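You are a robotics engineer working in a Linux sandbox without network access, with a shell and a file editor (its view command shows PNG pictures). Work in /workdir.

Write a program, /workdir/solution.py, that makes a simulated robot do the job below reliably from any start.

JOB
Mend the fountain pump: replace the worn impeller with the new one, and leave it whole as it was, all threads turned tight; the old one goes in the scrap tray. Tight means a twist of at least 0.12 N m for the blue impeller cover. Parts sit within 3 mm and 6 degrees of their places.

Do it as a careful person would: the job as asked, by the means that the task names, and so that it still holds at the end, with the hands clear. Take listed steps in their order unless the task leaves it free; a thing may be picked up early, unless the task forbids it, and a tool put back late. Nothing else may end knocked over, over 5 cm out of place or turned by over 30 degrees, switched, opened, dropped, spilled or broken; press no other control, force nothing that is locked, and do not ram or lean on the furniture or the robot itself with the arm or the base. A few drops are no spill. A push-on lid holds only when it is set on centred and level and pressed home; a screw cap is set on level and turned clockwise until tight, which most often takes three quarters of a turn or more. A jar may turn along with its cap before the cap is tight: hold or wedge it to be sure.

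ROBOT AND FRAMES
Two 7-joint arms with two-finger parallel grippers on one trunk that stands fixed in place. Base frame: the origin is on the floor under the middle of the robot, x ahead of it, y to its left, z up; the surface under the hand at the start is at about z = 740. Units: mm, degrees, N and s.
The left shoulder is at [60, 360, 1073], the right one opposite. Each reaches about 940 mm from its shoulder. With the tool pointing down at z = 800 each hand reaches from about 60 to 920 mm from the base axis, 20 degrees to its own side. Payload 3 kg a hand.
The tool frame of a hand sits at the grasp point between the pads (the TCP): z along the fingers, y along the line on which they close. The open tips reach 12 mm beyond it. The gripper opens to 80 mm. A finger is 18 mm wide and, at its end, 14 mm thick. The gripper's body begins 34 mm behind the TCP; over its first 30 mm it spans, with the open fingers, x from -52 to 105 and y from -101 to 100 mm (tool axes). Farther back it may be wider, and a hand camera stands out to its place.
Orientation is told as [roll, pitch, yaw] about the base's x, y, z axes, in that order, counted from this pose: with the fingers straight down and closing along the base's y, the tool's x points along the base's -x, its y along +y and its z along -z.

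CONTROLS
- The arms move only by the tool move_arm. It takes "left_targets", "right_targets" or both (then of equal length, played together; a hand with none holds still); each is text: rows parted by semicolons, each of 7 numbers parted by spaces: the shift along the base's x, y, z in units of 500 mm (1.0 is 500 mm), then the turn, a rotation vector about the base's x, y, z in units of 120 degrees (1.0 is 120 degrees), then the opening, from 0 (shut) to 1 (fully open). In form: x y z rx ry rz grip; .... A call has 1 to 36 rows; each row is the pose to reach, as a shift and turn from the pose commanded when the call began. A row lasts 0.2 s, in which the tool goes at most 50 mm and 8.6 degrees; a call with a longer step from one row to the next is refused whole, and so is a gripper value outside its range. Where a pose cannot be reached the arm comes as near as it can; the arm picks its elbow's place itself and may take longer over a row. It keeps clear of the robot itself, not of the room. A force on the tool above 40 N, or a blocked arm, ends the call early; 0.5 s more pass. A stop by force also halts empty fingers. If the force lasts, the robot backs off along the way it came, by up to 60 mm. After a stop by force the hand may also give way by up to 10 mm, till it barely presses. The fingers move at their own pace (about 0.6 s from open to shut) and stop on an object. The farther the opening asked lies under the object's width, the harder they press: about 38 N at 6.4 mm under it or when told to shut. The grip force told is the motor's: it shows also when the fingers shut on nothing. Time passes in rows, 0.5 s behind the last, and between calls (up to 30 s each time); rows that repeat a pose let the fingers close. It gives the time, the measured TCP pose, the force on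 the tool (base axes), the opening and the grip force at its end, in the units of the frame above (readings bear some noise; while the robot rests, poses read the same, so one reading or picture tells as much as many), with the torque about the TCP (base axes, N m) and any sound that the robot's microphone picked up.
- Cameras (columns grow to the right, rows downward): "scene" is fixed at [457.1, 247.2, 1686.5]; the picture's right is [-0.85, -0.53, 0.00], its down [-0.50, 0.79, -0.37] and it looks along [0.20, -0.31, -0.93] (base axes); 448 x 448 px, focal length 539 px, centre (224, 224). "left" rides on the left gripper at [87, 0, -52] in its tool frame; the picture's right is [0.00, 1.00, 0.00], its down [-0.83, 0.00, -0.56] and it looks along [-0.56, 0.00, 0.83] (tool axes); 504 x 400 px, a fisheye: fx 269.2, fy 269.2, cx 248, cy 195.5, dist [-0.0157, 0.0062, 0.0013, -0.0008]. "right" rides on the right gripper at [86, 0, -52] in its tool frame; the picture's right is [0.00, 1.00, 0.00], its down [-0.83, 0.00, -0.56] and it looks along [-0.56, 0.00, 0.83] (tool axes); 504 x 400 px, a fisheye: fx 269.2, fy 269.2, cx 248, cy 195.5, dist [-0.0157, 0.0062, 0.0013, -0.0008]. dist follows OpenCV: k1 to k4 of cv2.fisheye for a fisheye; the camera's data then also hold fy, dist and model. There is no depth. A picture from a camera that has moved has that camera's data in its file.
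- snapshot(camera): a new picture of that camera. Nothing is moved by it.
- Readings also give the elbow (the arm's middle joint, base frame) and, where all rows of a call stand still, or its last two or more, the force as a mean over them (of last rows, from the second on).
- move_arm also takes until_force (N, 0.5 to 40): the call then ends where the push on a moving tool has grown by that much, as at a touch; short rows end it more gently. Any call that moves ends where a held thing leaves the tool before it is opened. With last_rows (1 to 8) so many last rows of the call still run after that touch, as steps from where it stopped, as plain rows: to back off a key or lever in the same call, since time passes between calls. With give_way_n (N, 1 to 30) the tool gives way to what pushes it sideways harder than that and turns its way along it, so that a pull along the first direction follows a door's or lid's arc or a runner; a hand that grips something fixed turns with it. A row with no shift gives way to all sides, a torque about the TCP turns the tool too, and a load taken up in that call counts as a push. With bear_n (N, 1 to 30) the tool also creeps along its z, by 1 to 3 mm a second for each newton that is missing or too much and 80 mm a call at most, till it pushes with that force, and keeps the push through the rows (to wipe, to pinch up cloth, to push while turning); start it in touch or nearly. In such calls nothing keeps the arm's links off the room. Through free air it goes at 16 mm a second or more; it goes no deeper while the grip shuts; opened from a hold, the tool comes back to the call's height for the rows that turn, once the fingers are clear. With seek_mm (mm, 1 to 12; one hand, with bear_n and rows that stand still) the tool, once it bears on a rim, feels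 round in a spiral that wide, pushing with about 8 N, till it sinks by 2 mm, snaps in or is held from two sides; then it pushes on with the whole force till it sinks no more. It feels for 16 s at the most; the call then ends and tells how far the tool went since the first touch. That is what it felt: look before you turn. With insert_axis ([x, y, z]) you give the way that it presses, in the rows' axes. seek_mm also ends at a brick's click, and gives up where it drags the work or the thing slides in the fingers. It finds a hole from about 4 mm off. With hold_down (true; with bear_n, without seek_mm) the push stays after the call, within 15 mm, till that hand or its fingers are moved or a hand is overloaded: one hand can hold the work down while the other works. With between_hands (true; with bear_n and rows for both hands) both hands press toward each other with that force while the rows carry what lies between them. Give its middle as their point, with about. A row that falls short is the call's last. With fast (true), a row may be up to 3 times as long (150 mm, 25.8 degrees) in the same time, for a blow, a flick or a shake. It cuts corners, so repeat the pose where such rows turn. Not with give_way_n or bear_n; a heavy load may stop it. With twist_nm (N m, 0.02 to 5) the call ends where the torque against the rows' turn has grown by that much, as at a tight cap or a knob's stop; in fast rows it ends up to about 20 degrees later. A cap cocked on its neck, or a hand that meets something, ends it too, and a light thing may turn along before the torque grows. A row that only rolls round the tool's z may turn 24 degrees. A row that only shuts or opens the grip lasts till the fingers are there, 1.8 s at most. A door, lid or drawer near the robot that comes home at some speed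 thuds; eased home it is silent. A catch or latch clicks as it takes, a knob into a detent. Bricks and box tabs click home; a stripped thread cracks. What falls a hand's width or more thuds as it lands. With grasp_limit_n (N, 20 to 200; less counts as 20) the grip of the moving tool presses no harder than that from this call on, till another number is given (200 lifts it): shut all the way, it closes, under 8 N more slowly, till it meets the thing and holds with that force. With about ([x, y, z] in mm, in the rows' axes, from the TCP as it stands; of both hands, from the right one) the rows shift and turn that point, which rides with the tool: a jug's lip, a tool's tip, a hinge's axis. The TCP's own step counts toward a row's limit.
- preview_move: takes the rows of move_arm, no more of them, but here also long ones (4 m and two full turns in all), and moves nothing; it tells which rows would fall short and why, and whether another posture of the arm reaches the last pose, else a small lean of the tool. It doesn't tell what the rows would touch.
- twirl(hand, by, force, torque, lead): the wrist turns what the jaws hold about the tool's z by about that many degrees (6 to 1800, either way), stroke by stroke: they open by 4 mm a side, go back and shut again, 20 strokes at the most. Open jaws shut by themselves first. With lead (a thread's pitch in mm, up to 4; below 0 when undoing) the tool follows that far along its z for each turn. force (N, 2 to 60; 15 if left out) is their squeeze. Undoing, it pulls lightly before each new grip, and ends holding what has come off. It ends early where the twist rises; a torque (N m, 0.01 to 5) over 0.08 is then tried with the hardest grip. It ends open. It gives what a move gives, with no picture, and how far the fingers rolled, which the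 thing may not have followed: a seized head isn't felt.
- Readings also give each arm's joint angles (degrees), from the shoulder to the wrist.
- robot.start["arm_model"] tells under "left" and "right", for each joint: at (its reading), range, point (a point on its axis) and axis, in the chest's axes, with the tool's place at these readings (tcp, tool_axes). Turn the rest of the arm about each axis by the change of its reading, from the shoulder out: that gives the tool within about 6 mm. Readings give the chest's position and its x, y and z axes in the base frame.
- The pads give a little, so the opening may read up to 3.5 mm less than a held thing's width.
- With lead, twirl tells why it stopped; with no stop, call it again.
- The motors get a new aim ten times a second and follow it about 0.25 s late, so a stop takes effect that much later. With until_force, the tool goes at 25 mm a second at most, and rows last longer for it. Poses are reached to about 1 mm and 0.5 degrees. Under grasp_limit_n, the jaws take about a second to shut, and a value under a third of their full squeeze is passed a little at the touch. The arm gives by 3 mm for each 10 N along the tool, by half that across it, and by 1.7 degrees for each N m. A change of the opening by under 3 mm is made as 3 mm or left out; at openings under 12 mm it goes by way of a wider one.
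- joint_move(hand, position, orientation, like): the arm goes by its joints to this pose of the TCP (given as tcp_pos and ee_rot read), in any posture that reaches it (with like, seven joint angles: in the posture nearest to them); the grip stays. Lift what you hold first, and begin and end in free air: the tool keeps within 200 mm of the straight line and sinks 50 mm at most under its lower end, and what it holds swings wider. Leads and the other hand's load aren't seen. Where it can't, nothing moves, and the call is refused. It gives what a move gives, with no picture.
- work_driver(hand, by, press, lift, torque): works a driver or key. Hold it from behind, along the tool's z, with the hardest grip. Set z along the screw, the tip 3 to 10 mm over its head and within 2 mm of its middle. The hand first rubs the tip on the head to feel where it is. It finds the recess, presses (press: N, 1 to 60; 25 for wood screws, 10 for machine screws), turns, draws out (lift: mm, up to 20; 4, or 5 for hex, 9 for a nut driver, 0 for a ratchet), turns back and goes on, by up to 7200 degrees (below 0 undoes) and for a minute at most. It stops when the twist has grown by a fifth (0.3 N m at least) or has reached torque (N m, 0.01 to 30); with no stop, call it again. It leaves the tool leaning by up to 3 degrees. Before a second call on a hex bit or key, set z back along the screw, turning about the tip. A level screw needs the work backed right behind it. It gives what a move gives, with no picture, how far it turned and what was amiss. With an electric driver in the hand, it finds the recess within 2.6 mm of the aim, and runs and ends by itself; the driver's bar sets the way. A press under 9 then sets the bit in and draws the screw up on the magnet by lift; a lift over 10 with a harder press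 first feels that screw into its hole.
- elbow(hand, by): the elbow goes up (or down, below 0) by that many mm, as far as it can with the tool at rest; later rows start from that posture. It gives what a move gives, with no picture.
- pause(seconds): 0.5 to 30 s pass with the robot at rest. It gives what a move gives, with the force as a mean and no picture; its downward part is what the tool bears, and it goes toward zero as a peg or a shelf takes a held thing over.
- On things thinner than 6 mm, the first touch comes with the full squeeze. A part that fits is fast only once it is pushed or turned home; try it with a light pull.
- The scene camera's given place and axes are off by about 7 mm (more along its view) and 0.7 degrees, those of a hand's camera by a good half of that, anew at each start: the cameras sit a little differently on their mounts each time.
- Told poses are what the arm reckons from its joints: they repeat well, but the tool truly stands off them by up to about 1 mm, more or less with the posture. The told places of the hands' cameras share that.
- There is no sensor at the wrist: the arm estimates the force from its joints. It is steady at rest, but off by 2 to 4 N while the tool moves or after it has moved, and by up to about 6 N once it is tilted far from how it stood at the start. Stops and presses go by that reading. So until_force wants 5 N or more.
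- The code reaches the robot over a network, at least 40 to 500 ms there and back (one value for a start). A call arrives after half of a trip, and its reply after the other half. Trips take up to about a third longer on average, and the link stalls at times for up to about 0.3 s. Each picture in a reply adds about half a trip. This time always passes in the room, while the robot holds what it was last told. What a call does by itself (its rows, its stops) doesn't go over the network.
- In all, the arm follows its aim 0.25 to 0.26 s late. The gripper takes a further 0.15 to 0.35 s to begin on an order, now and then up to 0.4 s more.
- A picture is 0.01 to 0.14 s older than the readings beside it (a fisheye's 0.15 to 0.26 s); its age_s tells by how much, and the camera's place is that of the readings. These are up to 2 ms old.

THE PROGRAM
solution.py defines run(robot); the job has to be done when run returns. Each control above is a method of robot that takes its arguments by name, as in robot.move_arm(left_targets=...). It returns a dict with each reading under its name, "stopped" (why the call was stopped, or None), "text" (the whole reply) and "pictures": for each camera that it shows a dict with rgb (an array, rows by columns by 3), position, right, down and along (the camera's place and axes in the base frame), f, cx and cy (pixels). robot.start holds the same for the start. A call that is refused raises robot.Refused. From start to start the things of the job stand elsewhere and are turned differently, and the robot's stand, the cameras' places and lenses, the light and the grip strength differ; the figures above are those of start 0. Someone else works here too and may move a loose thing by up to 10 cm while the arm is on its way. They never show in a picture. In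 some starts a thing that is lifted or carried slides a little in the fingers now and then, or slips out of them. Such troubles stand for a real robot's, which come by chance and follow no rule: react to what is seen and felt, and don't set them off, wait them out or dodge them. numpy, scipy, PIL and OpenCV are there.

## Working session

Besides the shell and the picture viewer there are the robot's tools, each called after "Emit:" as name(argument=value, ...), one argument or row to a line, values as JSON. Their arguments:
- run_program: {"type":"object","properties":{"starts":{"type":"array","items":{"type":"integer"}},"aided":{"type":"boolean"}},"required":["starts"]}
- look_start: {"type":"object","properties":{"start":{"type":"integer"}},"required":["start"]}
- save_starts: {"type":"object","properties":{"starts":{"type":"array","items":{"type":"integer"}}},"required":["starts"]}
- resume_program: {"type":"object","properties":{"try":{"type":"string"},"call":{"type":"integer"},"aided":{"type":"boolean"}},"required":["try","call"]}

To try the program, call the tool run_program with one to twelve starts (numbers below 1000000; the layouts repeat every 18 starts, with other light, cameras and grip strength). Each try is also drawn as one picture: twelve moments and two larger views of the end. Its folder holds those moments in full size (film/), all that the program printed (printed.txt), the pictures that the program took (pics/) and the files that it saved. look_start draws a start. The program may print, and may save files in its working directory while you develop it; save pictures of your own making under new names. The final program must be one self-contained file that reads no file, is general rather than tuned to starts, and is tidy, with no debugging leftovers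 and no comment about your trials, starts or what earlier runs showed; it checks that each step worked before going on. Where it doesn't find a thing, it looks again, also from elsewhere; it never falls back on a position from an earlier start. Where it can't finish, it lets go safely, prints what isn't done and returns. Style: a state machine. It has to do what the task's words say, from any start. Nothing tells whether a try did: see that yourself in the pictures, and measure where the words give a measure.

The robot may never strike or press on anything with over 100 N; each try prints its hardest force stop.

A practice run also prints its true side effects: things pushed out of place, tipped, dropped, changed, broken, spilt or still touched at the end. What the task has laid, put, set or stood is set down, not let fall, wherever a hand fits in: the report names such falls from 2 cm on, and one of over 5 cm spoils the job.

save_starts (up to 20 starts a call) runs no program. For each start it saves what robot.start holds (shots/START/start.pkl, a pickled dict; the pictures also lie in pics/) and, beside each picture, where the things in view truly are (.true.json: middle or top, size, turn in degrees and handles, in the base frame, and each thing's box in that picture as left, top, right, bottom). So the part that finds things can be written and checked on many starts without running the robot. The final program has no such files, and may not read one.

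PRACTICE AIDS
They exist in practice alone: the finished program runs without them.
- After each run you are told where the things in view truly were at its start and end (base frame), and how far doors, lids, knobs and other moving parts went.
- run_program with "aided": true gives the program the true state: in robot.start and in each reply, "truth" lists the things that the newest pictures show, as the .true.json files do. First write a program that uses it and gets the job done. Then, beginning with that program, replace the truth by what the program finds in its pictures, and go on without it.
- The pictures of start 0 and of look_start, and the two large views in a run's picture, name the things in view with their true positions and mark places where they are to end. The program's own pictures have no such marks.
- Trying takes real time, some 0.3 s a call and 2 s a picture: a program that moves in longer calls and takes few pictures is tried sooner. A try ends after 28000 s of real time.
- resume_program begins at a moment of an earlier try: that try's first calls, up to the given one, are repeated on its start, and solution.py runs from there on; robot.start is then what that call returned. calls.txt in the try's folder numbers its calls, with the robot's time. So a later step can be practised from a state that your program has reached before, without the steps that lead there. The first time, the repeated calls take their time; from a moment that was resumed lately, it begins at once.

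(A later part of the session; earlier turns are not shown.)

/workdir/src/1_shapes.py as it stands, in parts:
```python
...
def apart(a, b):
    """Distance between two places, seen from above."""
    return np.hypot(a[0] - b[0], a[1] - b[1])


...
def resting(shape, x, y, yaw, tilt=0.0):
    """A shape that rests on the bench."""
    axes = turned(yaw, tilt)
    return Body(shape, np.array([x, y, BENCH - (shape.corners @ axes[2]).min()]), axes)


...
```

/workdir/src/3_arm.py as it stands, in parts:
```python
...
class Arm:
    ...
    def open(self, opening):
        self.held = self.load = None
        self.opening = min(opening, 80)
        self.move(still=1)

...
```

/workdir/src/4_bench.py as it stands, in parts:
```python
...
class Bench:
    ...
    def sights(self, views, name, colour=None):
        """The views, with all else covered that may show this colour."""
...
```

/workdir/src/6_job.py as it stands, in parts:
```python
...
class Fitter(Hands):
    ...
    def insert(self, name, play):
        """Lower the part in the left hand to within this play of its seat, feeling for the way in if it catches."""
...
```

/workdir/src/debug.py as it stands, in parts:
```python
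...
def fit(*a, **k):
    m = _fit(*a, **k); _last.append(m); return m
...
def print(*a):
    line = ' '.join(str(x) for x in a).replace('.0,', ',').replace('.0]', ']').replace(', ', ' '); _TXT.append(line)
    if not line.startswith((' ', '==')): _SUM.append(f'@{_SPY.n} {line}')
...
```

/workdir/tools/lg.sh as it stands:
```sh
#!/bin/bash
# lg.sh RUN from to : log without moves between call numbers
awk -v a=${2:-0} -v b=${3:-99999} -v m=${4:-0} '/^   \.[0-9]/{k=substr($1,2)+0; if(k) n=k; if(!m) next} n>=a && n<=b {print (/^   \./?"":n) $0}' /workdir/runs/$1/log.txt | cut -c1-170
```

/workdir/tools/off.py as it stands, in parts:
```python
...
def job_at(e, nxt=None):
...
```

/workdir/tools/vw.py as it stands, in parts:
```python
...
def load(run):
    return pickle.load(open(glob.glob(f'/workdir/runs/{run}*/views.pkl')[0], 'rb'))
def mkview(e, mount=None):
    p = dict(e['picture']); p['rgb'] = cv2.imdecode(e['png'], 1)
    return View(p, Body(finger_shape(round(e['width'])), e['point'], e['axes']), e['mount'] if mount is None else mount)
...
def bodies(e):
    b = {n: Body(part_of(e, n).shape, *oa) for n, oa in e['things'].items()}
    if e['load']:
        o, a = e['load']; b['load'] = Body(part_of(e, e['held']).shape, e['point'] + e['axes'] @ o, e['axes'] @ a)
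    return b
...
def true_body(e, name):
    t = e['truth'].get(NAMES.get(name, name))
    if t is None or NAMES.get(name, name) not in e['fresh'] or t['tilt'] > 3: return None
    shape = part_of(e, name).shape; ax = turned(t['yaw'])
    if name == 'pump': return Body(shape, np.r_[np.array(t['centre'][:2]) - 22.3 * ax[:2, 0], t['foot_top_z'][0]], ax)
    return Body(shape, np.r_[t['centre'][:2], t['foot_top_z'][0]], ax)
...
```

```bash
cd /workdir && cat src/6_job.py
```

```text
# ---------------------------------------------------------------- work on the pump

WORK_PLACE = 480, 40    # where both hands get at the pump best
WORK_YAW = -90.0        # there the nozzle points at the right hand
PARKING = {'cage': (-70, 235), 'cover': (-60, 120), 'worn impeller': (110, 100), 'new impeller': (45, 190)}
STROKE = 46             # how far to either side the left wrist may roll beside the right hand
THREAD = 4.5            # how far the cover's thread runs
STROKE_LEAD = 3 * 2 * STROKE / 360
TIGHTENING_TWIST = 0.45  # the 0.12 N m asked for, and room for the noise of the arm's torque reading


def holding_pose(pump):
    """The right hand reaches in low from the nozzle's end and grips the pump's sides."""
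    return Pose(pump.to_world(np.array([58.0, 0.0, 41.0])), pump.yaw, 71.0)


class Fitter(Hands):
    """The steps that the states of the job share."""

    def __init__(self, robot):
        super().__init__(robot)
        self.home = None        # where the pump stood
        self.stand = None       # where it is worked on

    # Placing the pump

    def pump_stands_at(self, place, play=12):
        pump = self.things['pump']
        return apart(pump.origin, place.origin) < play and abs(wrapped(place.yaw - pump.yaw)) < 8

    def shift_pump(self, destination):
        """Carry the pump by its top to a place."""
        grasp = self.any_grasp('pump', destination=destination)
        if not grasp:
            self.bench.forget('pump')
            raise Setback('no hand can take the pump to its place')
        self.pick(grasp)
        arm, pump = grasp.arm, self.bench.part('pump').settled(grasp.arm.load_at())
        self.home = self.home or pump
        goal = placing(arm.load, destination.origin, arm.pose.yaw + wrapped(destination.yaw - pump.yaw))
        self.carry(arm, goal)
        self.set_down(arm, goal)
        if not self.pump_stands_at(destination):
            raise Setback('the pump did not arrive')

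    def free_stands(self):
        """Places where the pump can stand, and be held, with room around it; the best first."""
        for spot in spots_near(WORK_PLACE, 150):
            pump = resting(self.bench.part('pump').shape, *spot[:2], WORK_YAW)
            if self.bench.room(self.right, holding_pose(pump), 80, ['pump', 'left'], pump) > 20:
                yield pump

    def hold_pump(self):
        """See to it that the right hand holds the pump's body at its stand."""
        arm = self.right
        if not self.pump_is_held:
            self.clear_parts_from(hand_at(holding_pose(self.things['pump']), 80))
            arm.opening = 80
            self.travel(arm, holding_pose(self.things['pump']).raised(LOOK))
            self.confirm(arm, 'pump')
            hold = holding_pose(self.things['pump'])
            arm.follow([hold.raised(LOOK)], step=5)
            if not arm.feel_to(hold, force=9, step=4) or not arm.shut(58):
                raise Setback('the right hand missed the pump')
            self.pump_is_held = True
        if not self.pump_stands_at(self.stand, 25):
            self.slide_pump()

    def slides_freely(self, stand):
        """Whether the held pump can be slid straight to a stand."""
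        pump = self.things['pump'].seen_from(holding_pose(self.things['pump']))
        steps = holding_pose(self.things['pump']).steps_to(holding_pose(stand), 14, 7)
        return all(self.bench.room(self.right, pose, 58, ['pump', 'left'], pump.carried_by(pose)) > 1 for pose in steps)

    def slide_pump(self):
        """The right hand slides the pump over the bench to its stand."""
        arm, pump = self.right, self.things['pump'].seen_from(self.right)
        if not self.slides_freely(self.stand):
            self.stand = next(filter(self.slides_freely, self.free_stands()), self.things['pump'])
        self.withdraw(self.left)
        stopped = arm.move(holding_pose(self.stand).at_height(arm.pose.point[2]), step=8, turn=4, until_force=15)
        self.things['pump'] = self.bench.part('pump').settled(pump.carried_by(arm))
        if stopped:
            raise Setback('the pump does not slide')

    # Placing the parts

    def parking(self, name):
        return self.things['pump'].origin[:2] + PARKING[name]

    def move_part(self, name, clear_of=None):
        """Take a part, however it lies, to its parking place. Tells whether a hand could get at it."""
        grasp = self.any_grasp(name)
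        if grasp:
            self.pick(grasp)
            self.park(grasp.arm, self.parking(name), clear_of)
        return bool(grasp)

    def clear_parts_from(self, hand, but=None):
        """Move the parts aside that are in this hand's way. Tells whether one was moved."""
        in_the_way = [name for name in self.bench.loose_parts() if name != but and self.things[name].gap(hand) < 4]
        return any([self.move_part(name, hand) for name in in_the_way])

    def make_room(self, name):
        """Move aside what keeps the hands from a part: other parts, or the pump."""
        grasp = self.choose_grasp(name, self.arms, ignoring=['pump', *self.bench.loose_parts()])
        if grasp:
            hand = hand_at(grasp.pose, self.opening_for(name))
            if self.clear_parts_from(hand, but=name):
                return
            stands = (stand for stand in self.free_stands() if stand.gap(hand) > 20 and self.slides_freely(stand))
            if self.things['pump'].gap(hand) < 4 and (stand := next(stands, None)):
                self.stand = stand
                self.hold_pump()
                return
        self.bench.forget(name)
        raise Setback(f'no hand can get at the {name}')

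    def straight_grasp(self, name, arm):
        """A grasp of a part straight from above; the part is first set upright within reach if it isn't."""
        for _ in range(8):
            if arm is self.left:
                self.hold_pump()
            if grasp := self.choose_grasp(name, [arm], straight=True):
                return grasp
            if not self.move_part(name):
                self.make_room(name)
        raise Setback(f'the {name} is still not upright within reach')

    # Taking off and putting on

    def inspect(self):
        """Hold the pump and look at it from two sides. Tells how far the part on top is over its seat."""
        self.hold_pump()
        arm, pump, top = self.left, self.things['pump'], self.bench.top
        arm.opening = 80
        views = []
        for side in (40, -40):
            self.travel(arm, Pose(pump.origin + (TRAVEL - BENCH) * UP, WORK_YAW + side))
            views.append(arm.look())
        foot = self.bench.seen_on_pump(views, top)
        if foot is None:
            self.bench.restack(self.bench.stack[:-1])
            self.bench.lost_at = pump.origin
            raise Setback(f'the {top or "empty well"} is not seen on top of the pump')
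        self.things['pump'] = pump._replace(origin=np.array([*foot[:2], BENCH]))
        return foot[2] - BENCH

    def on_pump(self, name, yaw=WORK_YAW):
        """The grasp of a part that is home in the pump."""
        return Pose(self.things['pump'].origin + (PARTS[name].seat + PARTS[name].grip) * UP, yaw)

    def grip_on_pump(self, name, height, yaw=WORK_YAW):
        arm, grasp = self.left, self.on_pump(name, yaw).raised(max(0.0, height))
        arm.opening = min(80, PARTS[name].width + 22)
        arm.follow([grasp.at_height(arm.pose.point[2]), grasp.raised(30)])
        if not arm.feel_to(grasp, force=8, step=4) or not arm.shut(PARTS[name].width):
            raise Setback(f'the fingers missed the {name}')

    def regrip_cover(self, height, yaw):
        """Open the fingers, roll back, and grip the cover again."""
        arm = self.left
        arm.open(58)
        arm.go(self.on_pump('cover', yaw).raised(height))
        if not arm.shut(PARTS['cover'].width):
            raise Setback('the fingers missed the cover')

    def take_away(self, name):
        """The part in the left hand has come free: lift it off the pump and stand it on the bench."""
        arm = self.left
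        arm.take_load(name, Body(PARTS[name].shape, arm.point - PARTS[name].grip * UP, turned(arm.pose.yaw)))
        self.bench.restack(self.bench.stack[:-1])
        self.park(arm, self.parking(name))

    def bring_to_pump(self, name):
        """Fetch a part with the left hand and hold it over the pump's axis."""
        arm = self.left
        grasp = self.straight_grasp(name, arm)
        self.inspect()
        self.pick(grasp)
        pump = self.things['pump']
        if apart(arm.point, pump.origin) > 150:
            self.carry(arm, self.free_place(arm, pump.origin[:2] + (20, 105), WORK_YAW))
        above = placing(arm.load, pump.origin + CLEARANCE[name] * UP, WORK_YAW)
        arm.go(arm.pose.at_height(above.point[2]), step=25)
        self.confirm_load(arm)
        arm.go(above, step=25, still=1)
        arm.adopt_measured_pose()
        arm.go(above, still=1)

    def insert(self, name, play):
        """Lower the part in the left hand to within this play of its seat, feeling for the way in if it catches."""
        arm = self.left
        seated = placing(arm.load, self.things['pump'].origin + seat_of(name), arm.pose.yaw)
        if arm.feel_to(seated.raised(play + 2)):
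            arm.feel_to(seated.raised(-3), step=1)
        else:
            arm.move(still=1, bear_n=8, seek_mm=6, insert_axis=[0, 0, -1])
        if arm.point[2] > seated.point[2] + play + 2:
            raise Setback(f'the {name} does not go in')
        arm.held = arm.load = None
        self.bench.restack(self.bench.stack + [name])

    def let_go(self):
        """The left hand leaves the part on top of the pump."""
        arm = self.left
        arm.open(PARTS[self.bench.top].width + 22)
        arm.go(arm.pose.raised(LOOK), step=20)


# ---------------------------------------------------------------- the state machine

MOST_SETBACKS = 12      # in one state


class Job(Fitter):
    """The states of the repair. Each checks its own work, and what is then known tells which comes next."""

    def __init__(self, robot):
        super().__init__(robot)
        self.upset = False
        self.calibrated = False
        self.checked = False

    def next_state(self):
        bench = self.bench
        if self.upset:
            return self.free_hands
        if not self.calibrated:
            return self.calibrate_cameras
        if bench.missing():
            return self.search
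        if self.strays():
            return self.rescue_stray
        if not self.stand:
            return self.bring_pump
        if 'worn impeller' in bench.stack:
            return {'cage': self.take_off_cage, 'cover': self.take_off_cover}.get(bench.top, self.take_out_worn)
        if not bench.stack:
            return self.put_in_new
        if 'cover' not in bench.stack:
            return self.put_on_cover
        if bench.top == 'cover':
            return self.put_on_cage if 'cover' in bench.fast else self.tighten_cover
        if 'cage' not in bench.fast:
            return self.take_off_cage
        if not bench.is_in_tray('worn impeller'):
            return self.scrap_worn
        if not self.pump_stands_at(self.home):
            return self.return_pump
        return None if self.checked else self.check_tray

    def strays(self):
        """The parts that have come to lie on the pump, or to lean on something."""
        bench = self.bench
        return [name for name in bench.loose_parts() if bench.is_aloft(name) and not bench.is_in_tray(name)]

    def left_undone(self):
        bench = self.bench
        at_home = not self.home or 'pump' in self.things and self.pump_stands_at(self.home)
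        steps = {'fitting the new impeller': 'new impeller' in bench.stack,
                 'screwing the cover on tight': 'cover' in bench.fast,
                 'snapping the cage on': 'cage' in bench.fast,
                 'scrapping the worn impeller': bench.is_in_tray('worn impeller'),
                 'putting the pump back': at_home,
                 'the last look': self.checked}
        return [step for step, done in steps.items() if not done]

    # Getting ready

    def calibrate_cameras(self):
        for arm in self.arms:
            self.calibrate(arm)
        self.calibrated = True

    def search(self):
        """Look from one place after another till all things are found. A falling part may have hit its neighbours."""
        bench, views = self.bench, []
        neighbours = [name for name in bench.loose_parts()
                      if bench.lost_at is not None and apart(self.things[name].middle, bench.lost_at) < 130]
        for arm, pose in self.outlooks():
            if bench.room(arm, pose, 80, self.idle_hands()) > 10:
                arm.opening = 80
                self.travel(arm, pose)
                views.append(arm.look())
                if len(views) > 1:
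                    bench.take_stock(views[-2:], bench.missing() + neighbours)
                    neighbours = []
                if not bench.missing():
                    return
        raise Setback('cannot find the ' + ', '.join(bench.missing()))

    def bring_pump(self):
        stand = next(self.free_stands(), None)
        if not stand:
            raise Setback('there is no room to work on the pump')
        if not self.pump_stands_at(stand):
            self.shift_pump(stand)
        self.stand, self.home = stand, self.home or self.things['pump']

    # Taking the pump apart

    def take_off_cage(self):
        arm = self.left
        self.grip_on_pump('cage', self.inspect())
        for _ in range(16):
            arm.move(arm.pose.raised(2), step=1)
            if arm.point[2] > self.on_pump('cage').point[2] + 6 and arm.force[2] > -6:
                break
        else:
            raise Setback('the cage does not come off')
        self.take_away('cage')

    def take_off_cover(self):
        arm = self.left
        if self.pump_is_held:
            self.right.open(66)     # pulling the cage off has tipped the pump a little: let it settle on its feet
            self.right.shut(58)
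        height = max(0.0, self.inspect())
        self.grip_on_pump('cover', height, WORK_YAW - STROKE)
        self.bench.fast.discard('cover')
        for _ in range(14):
            height = min(THREAD, height + STROKE_LEAD)
            arm.move(self.on_pump('cover', WORK_YAW + STROKE).raised(height), turn=16)
            if height > THREAD - 0.3 and arm.feel_to(arm.pose.raised(14), force=7):
                break
            self.regrip_cover(height, WORK_YAW - STROKE)
        else:
            raise Setback('the cover does not come off')
        self.take_away('cover')

    def take_out_worn(self):
        self.grip_on_pump('worn impeller', self.inspect())
        self.take_away('worn impeller')

    # Putting it together

    def put_in_new(self):
        self.bring_to_pump('new impeller')
        self.insert('new impeller', 2)
        self.let_go()
        if (height := self.inspect()) > 3:
            self.grip_on_pump('new impeller', height)
            self.take_away('new impeller')
            raise Setback('the new impeller stood too high')

    def put_on_cover(self):
        self.bring_to_pump('cover')
        self.insert('cover', THREAD + 2)
        self.let_go()

    def tighten_cover(self):
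        """Screw the cover on stroke by stroke, till two fresh strokes running end at once on the twist."""
        arm, stalls = self.left, 0
        height = np.clip(self.inspect(), 0, THREAD)
        self.grip_on_pump('cover', height, WORK_YAW + STROKE)
        for _ in range(16):
            height = max(0.0, height - STROKE_LEAD)
            stroke_end = self.on_pump('cover', WORK_YAW - STROKE).raised(height)
            stopped = arm.move(stroke_end, turn=5, twist_nm=TIGHTENING_TWIST)
            stalls = stalls + 1 if stopped and arm.pose.yaw > WORK_YAW + STROKE - 30 else 0
            if stalls == 2:
                break
            self.regrip_cover(height, WORK_YAW + STROKE)
        self.let_go()
        if stalls < 2 or self.inspect() > 2:
            self.take_off_cover()
            raise Setback('the cover did not screw down')
        self.bench.fast.add('cover')

    def put_on_cage(self):
        arm = self.left
        self.bring_to_pump('cage')
        arm.heard('snap')
        self.insert('cage', 4)
        for force in (15, 23, 31):
            if 'snap' not in arm.sounds:
                arm.move(still=7, bear_n=force)
        snapped = arm.heard('snap')
        self.let_go()
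        if not snapped or self.inspect() > 2.5:
            raise Setback('the cage does not snap on')
        self.bench.fast.add('cage')

    # Clearing up

    def scrap_worn(self):
        name, arm = 'worn impeller', self.right
        self.release_pump()
        self.pick(self.straight_grasp(name, arm))
        self.carry(arm, self.free_place(arm, self.things['tray'].origin[:2] + (-110, 0), 0))
        arm.go(arm.pose.raised(45), step=25)
        self.confirm_load(arm)
        for _ in range(3):
            goal = placing(arm.load, self.things['tray'].origin + 4 * UP, arm.pose.yaw)
            arm.go(goal.at_height(arm.pose.point[2]), step=25)
            if self.look_at(arm, 'tray'):
                self.set_down(arm, goal)
                break
        if not self.bench.is_in_tray(name):
            raise Setback('the worn impeller is not in the tray')

    def return_pump(self):
        self.shift_pump(self.home)

    def check_tray(self):
        arm = self.right
        arm.opening = 80
        self.travel(arm, Pose(self.things['tray'].origin + (-30, 0, TRAVEL - BENCH), 0.0))
        for name in ('tray', 'worn impeller'):
            self.look_at(arm, name)
        self.checked = self.bench.is_in_tray('worn impeller')

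    # After a setback

    def free_hands(self):
        """Put down what is still held, and lift the hands off the work."""
        for arm in self.arms:
            if arm.held == 'pump':
                self.set_down(arm, placing(arm.load, arm.load_at().origin * (1, 1, 0) + BENCH * UP, arm.pose.yaw))
            elif arm.held:
                self.park(arm, arm.point)
            elif arm.point[2] < TRAVEL + 30 and not (arm is self.right and self.pump_is_held):
                if arm.width < 4:
                    self.bench.lost_at = arm.point
                else:
                    arm.open(arm.width + 22)
                arm.follow([arm.pose.at_least(TRAVEL)], step=20)
                arm.open(80)
        self.upset = False

    def rescue_stray(self):
        name = self.strays()[0]
        if not self.move_part(name):
            self.make_room(name)
            self.bench.forget(name)

    def stand_back(self):
        """Let go of all, resting what is held on whatever is under it, and take the hands clear."""
        self.pump_is_held = False
        for arm in self.arms:
            with suppress(Setback, arm.robot.Refused):
                if arm.held:
                    arm.feel_to(arm.pose.raised(BENCH - 5 - arm.load_at().lowest))
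            with suppress(Setback, arm.robot.Refused):
                arm.open(80 if arm.width > 30 else 46)
                self.withdraw(arm)


def run(robot):
    job, setbacks = Job(robot), Counter()
    while (state := job.next_state()) and setbacks[state] < MOST_SETBACKS:
        try:
            state()
        except (Setback, robot.Refused) as trouble:
            print(f'{state.__name__}: {trouble}')
            setbacks[state] += 1
            job.upset = True
    job.stand_back()
    if state:
        print('Not done:', ', '.join(job.left_undone()))
```

```bash
cd /workdir && cat src/debug.py tools/off.py; tools/lg.sh 026_start21 0 60 | head -50
```

```text
# ================= development harness (not part of the final program)
import pickle as _pk, traceback as _tb, sys as _sys
np.set_printoptions(precision=1, suppress=True, linewidth=200)
_N = {'pump': 'fountain pump', 'cage': 'grey strainer cage', 'cover': 'blue impeller cover', 'tray': 'scrap tray'}
_LOG = []
class _Spy:
    def __init__(s, robot):
        s.r = robot; s.start = robot.start; s.Refused = robot.Refused; s.truth = {}; s.t = 0; s.n = 0; s.fresh = {}
        s.note(robot.start)
    def note(s, r):
        tr = r.get('truth') or []
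        if isinstance(tr, dict): tr = tr.get('things', [])
        s.fresh = {t['name']: t for t in tr if 'centre' in t}; s.truth.update(s.fresh); s.t = r.get('t', s.t)
    def __getattr__(s, k):
        def call(**kw):
            r = getattr(s.r, k)(**kw); s.note(r); s.n += k != 'preview_move'
            if k == 'move_arm': s.last = r
            h = 'right' if 'right_targets' in kw else 'left'
            if k == 'move_arm':
                rows = kw[h + '_targets'].split(';'); o = {a: b for a, b in kw.items() if 'targets' not in a}
                heard = [l for l in r['text'].split('\n') if l.startswith('heard') or 'first touch' in l]
                print(f"   .{s.n} t{s.t:.0f} {h[0]} {len(rows)}r {r[h+'_tcp_pos']} {r[h+'_ee_rot']} w{r[h+'_grip_width']} F{r.get(h+'_mean force', r[h+'_contact_force'])} T{r[h+'_torque'][2]} {' '.join(f'{a}={b}' for a, b in o.items())} {(r['stopped'] or '').split('): ')[-1][:46]} {heard or ''}")
            if k == 'preview_move' and 'short' in r['text']: print('   .0 preview', r['text'][:130])
            return r
        return call
def _err(name, body):
    t = _SPY.truth.get(_N.get(name, name))
    if t is None or body is None: return 'no truth'
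    mid = {'pump': np.array([22.5, 0, 44.]), 'leaflet': np.array([96.5, 0, 133.])}.get(name, body.shape.middle)
    e = body.to_world(mid) - t['centre']
    dy = f" yaw {wrapped(body.yaw - t['yaw']):.0f}" if name == 'pump' else ''
    return f"err {e}{dy} tilt {body.tilt:.0f}/{t['tilt']} true {t['centre']}" + ('' if t['name'] in _SPY.fresh else ' STALE')
_look = Arm.look
def _look2(s):
    v = _look(s); v.id = len(_LOG)
    _LOG.append(dict(side=s.side, picture={k: x for k, x in v.picture.items() if k != 'rgb'}, png=cv2.imencode('.png', v.picture['rgb'])[1], point=s.point, axes=s.axes, width=s.width, mount=s.mount_error, truth=dict(_SPY.truth), fresh=list(_SPY.fresh),
                     held=s.held, load=s.load and (s.load.origin, s.load.axes), stack=list(_JOB.bench.stack), things={n: (b.origin, b.axes) for n, b in _JOB.things.items()},
                     hands=[(a.side, a.point, a.axes, a.width) for a in _JOB.bench.arms], caller=_sys._getframe(1).f_code.co_name, lost_at=_JOB.bench.lost_at, n=_SPY.n))
    return v
Arm.look = _look2
_fit = fit; _last = []
def fit(*a, **k):
    m = _fit(*a, **k); _last.append(m); return m
_update = Bench.update
def _update2(s, views, name):
    _last.clear(); _SH.clear(); ok = _update(s, views, name)
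    print(f"  see {name} v{[v.id for v in views]} q{_last[0].quality if _last else 0:.2f}/{best(_last).quality:.2f} n{len(_last)} {'' if ok else 'NOT FOUND'}", _err(name, s.things.get(name) or best(_last).body), *_SH)
    return ok
Bench.update = _update2
_SH = []; _shading = Sight.shading
def _shading2(s, body, height):
    r = _shading(s, body, height)
    if r is not None: _SH.append(f'shade{height:.0f}={r:.2f}')
    return r
Sight.shading = _shading2
_slide = Hands.confirm_load
def _slide2(s, arm):
    _last.clear()
    try: _slide(s, arm)
    finally: m = best(_last); print(f"  load {arm.held} v{len(_LOG)-1} a{m.agreement:.2f} s{m.in_view:.2f} d{m.values} model", _err(arm.held, arm.load_at()))
Hands.confirm_load = _slide2
_top = Bench.seen_on_pump
def _top2(s, views, name):
    r = _top(s, views, name)
    print('  top', name, [v.id for v in views], f'q{_last[-1].quality:.2f}', _last[-1].values, r is not None, 'true', (_SPY.fresh.get(_N.get(name, name)) or {}).get('centre'))
    return r
Bench.seen_on_pump = _top2
_next = Job.next_state
def _next2(s):
    st = _next(s); print('==', st and st.__name__); return st
Job.next_state = _next2
_wd = Hands.withdraw
def _wd2(s, arm):
    n = _SPY.n; _wd(s, arm)
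    if _SPY.n > n: print('   .0 rest', arm.side, np.array(_SPY.last[arm.side + '_joint angles']).round())
Hands.withdraw = _wd2
_pick = Hands.pick
def _pick2(s, g):
    print(f'  pick {g.name} {g.arm.side} {g.pose.point} yaw {g.pose.yaw:.0f} tilt {g.pose.tilt:.0f} body yaw {s.things[g.name].yaw:.0f} tilt {s.things[g.name].tilt:.0f}'); return _pick(s, g)
Hands.pick = _pick2
_set = Hands.set_down
def _set2(s, arm, g):
    print(f'  put {arm.held} {g.point} yaw {g.yaw:.0f} tilt {g.tilt:.0f}'); return _set(s, arm, g)
Hands.set_down = _set2
_DROPS = 4; _PH = 0.3; _PL = 0.1; _WHO = ('cage', 'cover', 'worn impeller', 'new impeller')
_move = Arm.move
def _move2(s, goal=None, step=45, turn=8, still=0, **o):
    global _DROPS
    if _DROPS and s.held in _WHO and goal and not o and apart(goal.point, s.pose.point) > 40:
        if _RNG.random() < (_PH if s.load_at().lowest > BENCH + 60 else _PL):
            _DROPS -= 1; f = _RNG.random() ** 1.5
            if apart(goal.point, _JOB.things['pump'].origin) < 10: f = 1 - f
            name, s.held = s.held, None
            _move(s, Pose(*(a + (b - a) * f for a, b in zip(s.pose, goal))), step, turn)
            s.open(s.width + 12); s.shut(0)
            raise Setback(f'the {name} slipped (TEST DROP)')
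    return _move(s, goal, step, turn, still, **o)
Arm.move = _move2
_init = Hands.__init__
def _init2(s, robot):
    global _JOB
    _init(s, robot); _JOB = s
Hands.__init__ = _init2
_run = run
_print = print; _TXT = []; _SUM = []
def print(*a):
    line = ' '.join(str(x) for x in a).replace('.0,', ',').replace('.0]', ']').replace(', ', ' '); _TXT.append(line)
    if not line.startswith((' ', '==')): _SUM.append(f'@{_SPY.n} {line}')
def run(robot):
    global _SPY, _RNG
    _SPY = _Spy(robot); _RNG = np.random.default_rng(int(robot.start['pictures']['left']['rgb'].sum()))
    try: _run(_SPY)
    except Setback as e: print('SETBACK', e)
    except Exception: print('CRASH', _tb.format_exc()[-700:])
    _pk.dump(_LOG, open('views.pkl', 'wb'))
    print('  mounts', _JOB.left.mount_error, _JOB.right.mount_error)
    open('log.txt', 'w').write('\n'.join(_TXT) + '\n')
    _print('\n'.join(_SUM)[-1100:])
"""offline job from a logged view"""
import sys; sys.path.insert(0, '/workdir/tools')
from vw import *
class Fake:
    def preview_move(s, **k): return {'text': ''}
    class Refused(Exception): pass
    def __init__(s):
        s.start = pickle.load(open('/workdir/shots/0/start.pkl', 'rb'))
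def job_at(e, nxt=None):
    j = Job(Fake())
    j.bench.stack = list(e['stack'])
    j.things.update({n: b for n, b in bodies(e).items() if n != 'load'})
    for arm, (side, p, ax, w) in zip(j.arms, e['hands']):
        arm.point, arm.axes, arm.width = p, ax, w; arm.pose = Pose(p, 0.0); arm.adopt_measured_pose()
    j.pump_is_held = j.right.width < 65 and j.right.pose.tilt > 60
    j.make_way_for = lambda arm: None; j.bench.lost_at = e.get('lost_at')
    return j
== calibrate_cameras
4== search
13  see leaflet v[2 3] q0.72/0.72 n2  err [ 2.1 -1.8  0. ] tilt 0/0 true [887 17 873]
13  see pump v[2 3] q0.14/0.58 n36  err [369.  658.4   0. ] yaw 164 tilt 0/0 true [686 -125 784]
13  see tray v[2 3] q0.27/0.71 n12  err [ 1.5 -1.   0. ] tilt 0/0 true [710 -335 757]
13  see new impeller v[2 3] q0.72/0.73 n21  err [-3.8 -2.2  0. ] tilt 0/0 true [724 10 773]
13== bring_pump
13bring_pump: no hand can take the pump to its place
13== free_hands
13== search
21  see pump v[4 5] q0.33/0.58 n18  err [367.9 652.    0. ] yaw 157 tilt 0/0 true [686 -125 784]
21== bring_pump
21bring_pump: no hand can take the pump to its place
21== free_hands
21== search
30  see pump v[6 7] q0.31/0.61 n18  err [367.6 659.4   0. ] yaw 167 tilt 0/0 true [686 -125 784]
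30== bring_pump
30bring_pump: no hand can take the pump to its place
30== free_hands
30== search
39  see pump v[8 9] q0.33/0.56 n18  err [370.1 659.8   0. ] yaw 164 tilt 0/0 true [686 -125 784]
39== bring_pump
39bring_pump: no hand can take the pump to its place
39== free_hands
39== search
47  see pump v[10 11] q0.30/0.58 n18  err [372.2 645.7   0. ] yaw 144 tilt 0/0 true [686 -125 784]
47== bring_pump
47bring_pump: no hand can take the pump to its place
47== free_hands
47== search
56  see pump v[12 13] q0.32/0.58 n18  err [368.3 657.8   0. ] yaw 164 tilt 0/0 true [686 -125 784]
56== bring_pump
56bring_pump: no hand can take the pump to its place
56== free_hands
56== search
```

```bash
cd /workdir && cat src/2_vision.py && cat tools/vw.py && python3 tools/vw.py 026_start21 'grey or dark' 1 2 3
```

```text
# ---------------------------------------------------------------- vision

def disc(radius):
    return cv2.getStructuringElement(cv2.MORPH_ELLIPSE, (2 * radius + 1,) * 2)


def edged(patches, signal):
    """Above zero in these patches. Their blurred edge is put where the signal has risen half way."""
    patches = cv2.morphologyEx(patches.astype(np.uint8), cv2.MORPH_OPEN, disc(1))
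    half = (cv2.dilate(signal, disc(4)) + cv2.erode(signal, disc(4))) / 2
    edge = np.where(cv2.dilate(patches, disc(2)), signal - half, -0.1)
    return np.where(cv2.erode(patches, disc(2)), 0.1, edge).astype(np.float32)


class View:
    """One picture of a hand camera. Colours are told apart by how they differ from the bench's wood."""

    def __init__(self, picture, fingers, mount_error):
        self.picture = picture
        self.fingers = fingers
        self.eye = np.array(picture['position']) + fingers.axes @ mount_error
        self.axes = np.column_stack([picture[name] for name in ('right', 'down', 'along')])
        self.centre = np.array([picture['cx'], picture['cy']])
        self.focal = np.array([picture['f'], picture.get('fy', picture['f'])])
        self.size = picture['rgb'].shape[:2]
        pixels = np.dstack(np.meshgrid(np.arange(self.size[1]), np.arange(self.size[0])))
        rays = self.rays(pixels)
        in_tool = rays @ fingers.axes
        housing = in_tool[..., 2] < -0.36 * in_tool[..., 0]
        self.blind = housing | (rays @ self.axes[:, 2] < 0.53)
        spots = self.hit(pixels, BENCH)
        self.on_bench = ((rays[..., 2] < -0.05) & (spots[..., 0] > 270) & (spots[..., 0] < 1100)
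                         & (abs(spots[..., 1]) < 520))
        self.smooth = cv2.GaussianBlur(picture['rgb'].astype(np.float32), (0, 0), 0.7)
        self.colours = self.sort_colours()
        self.fields = {}

    def sort_colours(self):
        """For each colour a picture that is above zero where that colour is seen."""
        logs = np.log(self.smooth + 1)
        red, blue = logs[..., 0] - logs[..., 1], logs[..., 2] - logs[..., 1]
        usable = self.on_bench & ~self.blind & ~self.painted([self.fingers], 15)
        warmth = red - blue
        counts, levels = np.histogram(warmth[usable], bins=80, range=(0.0, 0.8))
        counts = np.convolve(counts, [1, 2, 3, 2, 1], 'same')
        warmest_peak = np.flatnonzero(counts >= 0.4 * counts.max())[-1]
        wood = usable & (abs(warmth - levels[warmest_peak] + 0.02) < 0.07)
        if not wood.any():
            wood = ~self.blind
        red, blue = red - np.median(red[wood]), blue - np.median(blue[wood])
        greyness, redness = 3.1 * blue - 2.1 * red, 3.1 * red + 2.1 * blue
        brightness = np.exp(logs[..., 1] - np.median(logs[..., 1][wood]))
        coolness = brightness * (np.exp(blue) - np.exp(red))
        grey = edged(greyness > 0.4, coolness)
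        return {'grey': grey, 'grey or dark': np.maximum(grey, edged(brightness < 0.5, -brightness)),
                'pale': edged((greyness > 0.4) & (greyness < 1.7) & (brightness > 0.7), coolness),
                'black': edged(brightness < 0.25, -brightness), 'blue': edged(greyness > 1.7, coolness),
                'ochre': edged((greyness < -0.45) & (redness < 0.6), -coolness), 'red': redness - 0.8}

    def bent(self, angle):
        """The lens's factor on a ray's angle from its axis."""
        return np.polyval([*self.picture['dist'][::-1], 1], np.minimum(angle, 1.4) ** 2)

    def project(self, points):
        local = (points - self.eye) @ self.axes
        off_axis = np.hypot(local[..., 0], local[..., 1]) + 1e-9
        angle = np.arctan2(off_axis, local[..., 2])
        return self.centre + self.focal * local[..., :2] * (angle * self.bent(angle) / off_axis)[..., None]

    def rays(self, pixels):
        flat = (np.asarray(pixels) - self.centre) / self.focal
        radius = np.linalg.norm(flat, axis=-1, keepdims=True) + 1e-9
        angle = radius / self.bent(radius / self.bent(radius))
        return np.concatenate([flat / radius * np.sin(angle), np.cos(angle)], axis=-1) @ self.axes.T

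    def hit(self, pixels, height):
        rays = self.rays(pixels)
        return self.eye + rays * (height - self.eye[2]) / np.minimum(rays[..., 2:], -1e-3)

    def rims(self, body, pieces=None):
        """The outline of each piece of a body, as points in the room."""
        for piece in pieces or body.shape.pieces:
            corners = body.to_world(piece)
            rays = corners - self.eye
            distance = np.linalg.norm(rays.mean(axis=0))
            ahead = rays.mean(axis=0) / distance
            if (rays @ self.axes[:, 2]).max() > 0 and ahead @ self.axes[:, 2] > -0.3:
                across = np.linalg.svd(ahead[None])[2][1:].T
                flat = rays @ across / np.maximum(rays @ ahead, 5)[:, None]
                hull = cv2.convexHull(flat.astype(np.float32), returnPoints=False).ravel()
                yield along_ring(corners[hull], distance / 90)

    def painted(self, bodies, grow=0):
        """The pixels that these bodies cover, grown or shrunk by so many pixels."""
        mask = np.zeros(self.size, np.uint8)
        for body in bodies:
            for rim in self.rims(body):
                cv2.fillPoly(mask, [np.round(self.project(rim) * 16).astype(np.int32)], 1, shift=4)
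        if grow:
            mask = (cv2.dilate if grow > 0 else cv2.erode)(mask, disc(abs(grow)))
        return mask > 0

    def field(self, colour):
        """Signed distance in pixels to the edge of a colour's patches, at twice the resolution."""
        if colour not in self.fields:
            mask = (cv2.resize(self.colours[colour], None, fx=2, fy=2) > 0).astype(np.uint8)
            mask = cv2.morphologyEx(mask, cv2.MORPH_OPEN, disc(2))
            mask = cv2.morphologyEx(mask, cv2.MORPH_CLOSE, disc(2))
            for outline in cv2.findContours(mask, cv2.RETR_LIST, cv2.CHAIN_APPROX_SIMPLE)[0]:
                if cv2.contourArea(outline) < 400:
                    cv2.drawContours(mask, [outline], 0, 1, cv2.FILLED)
            inside, outside = (cv2.distanceTransform(m, cv2.DIST_L2, 5) for m in (mask, 1 - mask))
            signed = np.where(mask > 0, 0.5 - inside, np.minimum(outside, 999) - 0.5) / 2
            self.fields[colour] = cv2.GaussianBlur(signed.astype(np.float32), (0, 0), 1)
        return self.fields[colour]


class Sight:
    """A view searched for one colour, less the parts that other known things cover."""

    def __init__(self, view, colour, covered=()):
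        self.view = view
        self.field = view.field(colour)
        self.hidden = view.blind | view.painted(covered, 5)

    def misfit(self, points):
        column, row = self.view.project(points).T
        return map_coordinates(self.field, [2 * row + 0.5, 2 * column + 0.5], order=1, mode='nearest')

    def pixels(self, points):
        """Where these points are in the picture, and which of them can be seen."""
        column, row = np.round(self.view.project(points)).astype(int).T
        framed = (row > 1) & (row < self.view.size[0] - 2) & (column > 1) & (column < self.view.size[1] - 2)
        pixels = row * framed, column * framed
        return pixels, framed & ~self.hidden[pixels]

    def outline(self, body):
        """The points of a body's outline that can be seen, and which share of it they are."""
        points = np.vstack([np.empty((0, 3)), *self.view.rims(body, body.shape.clear_pieces)])
        pixels, seen = self.pixels(points)
        outer = ~self.view.painted([body], -2)[pixels]
        return points[seen & outer], (seen & outer).sum() / max(outer.sum(), 1)

    def shading(self, body, height):
        """How bright the inside of a cup's end is against its rim; None where that end can't be seen."""
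        ray = self.view.eye - body.to_world(height * UP)
        if np.sign(height - body.shape.middle[2]) * body.axes[:, 2] @ ray < 0.3 * np.linalg.norm(ray):
            return None
        levels = []
        for share, rank in ((0.62, 25), (0.92, 60)):
            pixels, seen = self.pixels(body.to_world(cylinder(share * body.shape.corners[:, 0].max(), height, height)))
            if seen.mean() < 0.6:
                return None
            levels.append(np.percentile(self.view.smooth[pixels].sum(axis=1)[seen], rank))
        return levels[0] / (levels[1] + 1)

    def patches(self, shape, anywhere=False):
        """Places where a patch of the colour has about the size of this shape."""
        mask = (self.field[::2, ::2] < 0) & ~self.hidden & (self.view.on_bench | anywhere)
        _, _, stats, middles = cv2.connectedComponentsWithStats(mask.astype(np.uint8))
        for area, middle in sorted(zip(stats[1:, cv2.CC_STAT_AREA], middles[1:]), key=lambda p: -p[0])[:6]:
            place = self.view.hit(middle, BENCH + 0.8 * shape.middle[2])
            pixels_per_mm = self.view.focal[0] / np.linalg.norm(place - self.view.eye)
            if 0.15 < area / (shape.radius * pixels_per_mm) ** 2 < 6:
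                yield place


class Match(NamedTuple):
    """A fitted body."""
    body: Body
    values: np.ndarray
    agreement: float    # the share of its outline in view that lies on an edge in the pictures
    in_view: float      # the share of its outline that is in view

    @property
    def quality(self):
        return self.agreement * min(1.0, self.in_view / 0.6)


def fit(sights, place, guess, slack, scales=(10, 5, 2, 1)):
    """Vary the values of place(values) -> Body, each by about its slack, till its outline fits."""
    guess = values = np.array(guess, float)
    nudges = np.eye(len(guess))
    prior = nudges / np.square(slack)

    def misfits(trial):
        moved = place(trial)
        return np.concatenate([sight.misfit(moved.to_world(outline)) for sight, outline in zip(sights, outlines)])

    for scale in scales:
        body = place(values)
        outlines = [body.to_local(sight.outline(body)[0]) for sight in sights]
        for _ in range(4):
            errors = misfits(values)
            slopes = np.array([misfits(values + nudge / 2) - misfits(values - nudge / 2) for nudge in nudges])
            weighted = slopes / (1 + (errors / scale) ** 2)
            values = values - np.linalg.solve(weighted @ slopes.T + prior + 0.05 * nudges,
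                                              weighted @ errors + prior @ (values - guess))
    body = place(values)
    outlines, shares = zip(*(sight.outline(body) for sight in sights))
    errors = np.concatenate([sight.misfit(outline) for sight, outline in zip(sights, outlines)])
    return Match(body, values, np.exp(-(errors / 2) ** 2).sum() / (len(errors) + 6), max(shares))


def best(matches):
    return max(matches, key=lambda match: match.quality, default=Match(None, None, 0.0, 0.0))


def crossing(views, spots):
    """Where the lines of sight from two views to two spots pass closest, and by how much they miss."""
    rays = [spot - view.eye for view, spot in zip(views, spots)]
    lengths = np.linalg.lstsq(np.c_[rays[0], -rays[1]], views[1].eye - views[0].eye, rcond=None)[0]
    first, second = (view.eye + length * ray for view, length, ray in zip(views, lengths, rays))
    return (first + second) / 2, np.linalg.norm(first - second)
"""load views.pkl of a run"""
import sys, pickle, glob, cv2, numpy as np
sys.path.insert(0, '/workdir')
src = ''.join(open(f).read() for f in sorted(glob.glob('/workdir/src/[1-9]_*.py')))
exec(compile(src, 'src', 'exec'))
np.set_printoptions(precision=1, suppress=True, linewidth=200)
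NAMES = {'pump': 'fountain pump', 'cage': 'grey strainer cage', 'cover': 'blue impeller cover', 'tray': 'scrap tray'}
def load(run):
    return pickle.load(open(glob.glob(f'/workdir/runs/{run}*/views.pkl')[0], 'rb'))
def mkview(e, mount=None):
    p = dict(e['picture']); p['rgb'] = cv2.imdecode(e['png'], 1)
    return View(p, Body(finger_shape(round(e['width'])), e['point'], e['axes']), e['mount'] if mount is None else mount)
def part_of(e, name):
    return pump_part(e['stack'][-1] if e['stack'] else None) if name == 'pump' else PARTS[name]
def bodies(e):
    b = {n: Body(part_of(e, n).shape, *oa) for n, oa in e['things'].items()}
    if e['load']:
        o, a = e['load']; b['load'] = Body(part_of(e, e['held']).shape, e['point'] + e['axes'] @ o, e['axes'] @ a)
    return b
def draw(view, bs, colour=None, scale=2):
    im = cv2.resize(view.picture['rgb'], None, fx=scale, fy=scale, interpolation=cv2.INTER_CUBIC)
    if colour:
        m = cv2.resize((view.field(colour) < 0).astype(np.uint8), im.shape[1::-1], interpolation=cv2.INTER_NEAREST)
        cv2.drawContours(im, cv2.findContours(m, cv2.RETR_LIST, cv2.CHAIN_APPROX_NONE)[0], -1, (255, 0, 255), 1)
    for b in bs:
        for rim in view.rims(b):
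            cv2.polylines(im, [np.round((view.project(rim) + .5) * scale * 16 - 8).astype(np.int32)], True, (0, 255, 0), 1, cv2.LINE_AA, 4)
    return im
def sheet(ims, cols, out, labels=None):
    ims = [i.copy() for i in ims]
    for k, i in enumerate(ims):
        if labels: cv2.putText(i, str(labels[k]), (5, 22), 0, 0.7, (255, 255, 0), 2)
    while len(ims) % cols: ims.append(np.zeros_like(ims[0]))
    cv2.imwrite(out, np.vstack([np.hstack(ims[r:r + cols]) for r in range(0, len(ims), cols)])[..., ::-1])
if __name__ == '__main__':
    log = load(sys.argv[1]); colour = sys.argv[2] if sys.argv[2] != '-' else None; scale = float(sys.argv[3])
    ids = [int(a) for a in sys.argv[4:]] or range(len(log))
    ims = []
    for i in ids:
        e = log[i]; v = mkview(e); nxt = log[min(i + 1, len(log) - 1)]
        ims.append(draw(v, [v.fingers, *bodies(e).values()], colour, scale))
    sheet(ims, max(1, min(len(ims), int(2050 / 504 / scale))), '/workdir/view/v.png', [f"{i} {log[i]['caller']}" for i in ids])
def true_body(e, name):
    t = e['truth'].get(NAMES.get(name, name))
    if t is None or NAMES.get(name, name) not in e['fresh'] or t['tilt'] > 3: return None
    shape = part_of(e, name).shape; ax = turned(t['yaw'])
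    if name == 'pump': return Body(shape, np.r_[np.array(t['centre'][:2]) - 22.3 * ax[:2, 0], t['foot_top_z'][0]], ax)
    return Body(shape, np.r_[t['centre'][:2], t['foot_top_z'][0]], ax)
RUNS = ['021_start1','022_start0','022_start2','022_start3','022_start4','022_start5','022_start6','022_start7']
```

View /workdir/view/v.png

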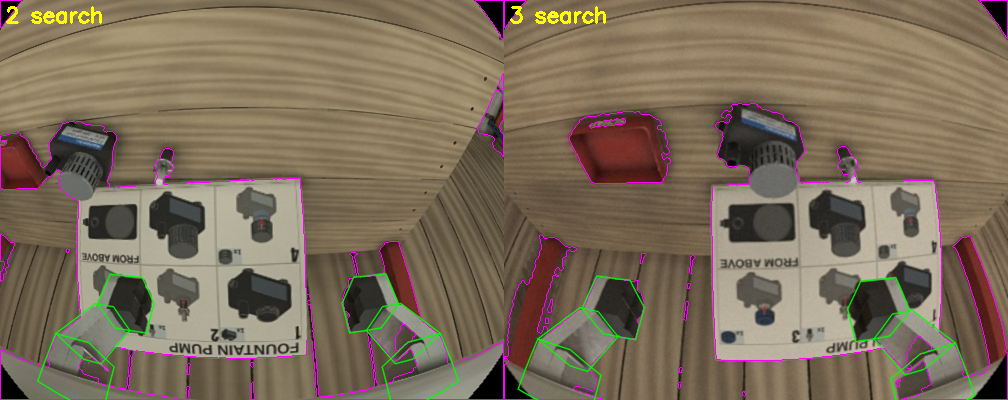

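```bash
cd /workdir; ls runs | grep -E '^02[2-6]' | tr '\n' ' '; ls tools
```

```text
022_start0 022_start2 022_start3 022_start4 022_start5 022_start6 022_start7 022_start8 023_start1 023_start2 023_start8 024_start1 024_start10 024_start11 024_start12 024_start13 024_start14 024_start15 024_start16 024_start2 024_start3 024_start4 024_start9 025_start10 025_start11 025_start12 025_start13 025_start2 025_start4 026_start18 026_start19 026_start20 026_start21 026_start22 026_start23 026_start24 026_start25 base.py
build.sh
cam.py
chroma.py
colstat.py
fingerba.py
fingerfit.py
lg.sh
mont.py
off.py
slips.py
summ.py
t_close.py
t_dims.py
t_find.py
t_gauge.py
t_mark.py
t_survey.py
t_track.py
vw.py
```

```bash
cd /workdir && cat > tools/t_pumpcol.py <<'EOF'
import sys, glob, os; sys.path.insert(0, '/workdir/tools')
from off import *
who = sys.argv[1]
for run in sorted(glob.glob('/workdir/runs/02[3-9]_*/views.pkl')):
    log = pickle.load(open(run, 'rb')); out = []
    for i, e in enumerate(log):
        if 'hands' not in e or e['held']: continue
        if not (i == 3 or (e['caller'] in ('look_at', 'confirm') )): continue
        t = true_body(e, who)
        if t is None or (who != 'pump' and who in e['stack']): continue
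        if i != 3 and apart(e['point'], t.origin) > 70: continue
        try: j = job_at(e)
        except Exception as x: continue
        if i == 3:
            j.bench.things['leaflet'] = bodies(log[4])['leaflet']
        views = [mkview(x) for x in log[2:4]] if i == 3 else [mkview(e)]
        r = []
        for col in ('grey', 'grey or dark'):
            m = fit(j.bench.sights(views, who, col), lambda v: resting(t.shape, *v), (t.origin[0] + 3, t.origin[1] - 3, t.yaw + 3), (20, 20, 20))
            r.append(f'{m.quality*100:.0f}/{apart(m.body.origin, t.origin):.0f}')
        out.append(('S' if i == 3 else '') + ':'.join(r))
    print(run.split('/')[3], ' '.join(out[:9]), flush=True)
EOF
python3 tools/t_pumpcol.py pump 2>&1 | tail -40
```

```text
023_start1 S44/2:72/3 62/2:76/2 62/1:73/1 68/2:77/2 44/4:64/1
023_start2 S53/2:71/3 61/0:61/1 63/0:66/0 65/1:73/2 48/3:69/1
023_start8 S41/2:66/1 65/0:77/0 57/2:74/1 68/1:76/1 47/2:70/0 67/1:62/1 60/1:60/1 66/1:71/1
024_start1 S46/2:71/3 60/2:75/2 57/1:72/1 68/2:79/2 47/3:69/1 62/3:67/4 49/1:64/4 54/3:64/4
024_start10 S54/3:63/3 63/2:77/2 55/2:72/2 68/3:79/3 49/2:69/2 48/4:69/2
024_start11 S38/3:77/4 67/1:78/1 69/1:76/1 61/1:66/0 70/1:76/1 47/3:64/1
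024_start12 S41/1:70/3 63/2:81/2 51/2:70/1 69/2:77/2 51/2:73/1
024_start13 S43/2:62/3 71/0:82/1 63/1:79/1 73/1:81/1 42/4:64/1 48/4:70/1 51/4:67/1
024_start14 S41/6:75/2 52/1:77/0 45/1:79/1 69/1:81/1 43/3:72/1 66/1:74/1 62/2:67/1 66/1:69/1
024_start15 S31/14:60/2 59/2:69/3 55/1:54/4 63/2:72/3 41/4:71/2 56/2:66/0 63/3:58/0 57/3:62/1
024_start16 S37/2:67/5 60/1:74/1 58/1:76/1 60/0:77/0 62/1:80/1 40/3:68/0 68/2:85/1 62/0:82/0 61/2:77/1
024_start2 S51/2:70/4 61/0:67/0 64/0:67/0 68/1:77/1 46/3:69/1
024_start3 S58/2:70/2 66/1:75/1 51/0:69/0 67/1:77/1 67/0:77/1 62/1:78/2 69/0:76/0 55/2:65/1 68/3:77/3
024_start4 S47/14:70/2 67/0:75/0 64/0:80/0 72/1:81/0 43/5:71/1 48/5:65/2
024_start9 S49/1:69/2 59/1:77/1 64/1:83/1 70/1:82/2 44/3:68/1 68/2:68/2 59/1:64/1 64/2:71/2
025_start10 S55/4:65/3 64/3:80/2 58/2:76/2 70/3:83/2 47/3:68/1 59/4:75/1 70/2:73/3 67/2:66/2 71/3:73/3
025_start11 S40/2:78/4 68/1:74/1 62/1:67/1 73/0:71/1 42/2:64/2 54/1:67/1 32/4:72/0 61/1:75/1
025_start12 S44/1:70/3 66/2:82/2 62/1:78/1 74/2:80/2 58/2:72/2 55/1:61/1 51/2:59/1 61/0:63/1
025_start13 S39/2:62/3 69/0:80/0 65/1:80/1 74/0:80/0 69/1:78/1 68/1:82/1 75/1:79/1 45/4:68/0 69/1:82/1
025_start2 S50/2:71/4 55/1:73/1 31/7:68/0 70/2:80/1 53/1:71/0 65/2:80/2 63/2:79/1 61/1:75/1
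025_start4 S45/9:69/2 69/1:77/1 62/1:79/1 70/1:79/1 67/1:78/1 65/2:82/2 71/1:80/1 43/2:64/1 63/4:71/2
026_start18 S48/2:70/4 64/2:80/2 63/1:80/1 71/2:79/2 45/3:69/0 70/3:84/2 68/1:81/1 68/3:80/3
026_start19 S45/4:59/3 59/2:76/2 60/1:79/2 57/2:75/2 45/3:69/0 12/15:17/3 0/4:0/4 69/2:68/2 56/2:64/1
026_start20 S51/3:69/2 56/1:80/1 30/6:73/1 71/1:80/1 47/4:67/1 68/2:79/2 58/2:77/1 66/1:75/1
026_start21 S37/5:50/4
026_start22 S46/14:60/1 65/3:79/3 61/1:84/2 64/2:83/2 46/3:69/0 65/3:77/1 33/21:43/4 6/29:24/4 76/1:71/1
026_start23 S54/3:80/1 62/1:79/1 45/5:70/2 68/2:81/1 50/4:72/1 60/5:73/2 63/3:75/2 64/1:75/1 68/1:79/1
026_start24 S49/1:66/1 67/1:77/1 57/0:76/0 74/1:84/1 46/4:72/1 45/4:69/1 60/4:77/2 56/3:79/1 55/3:78/1
026_start25 S44/4:63/4 65/0:76/1 44/9:63/1 73/1:85/1 45/4:66/0
```

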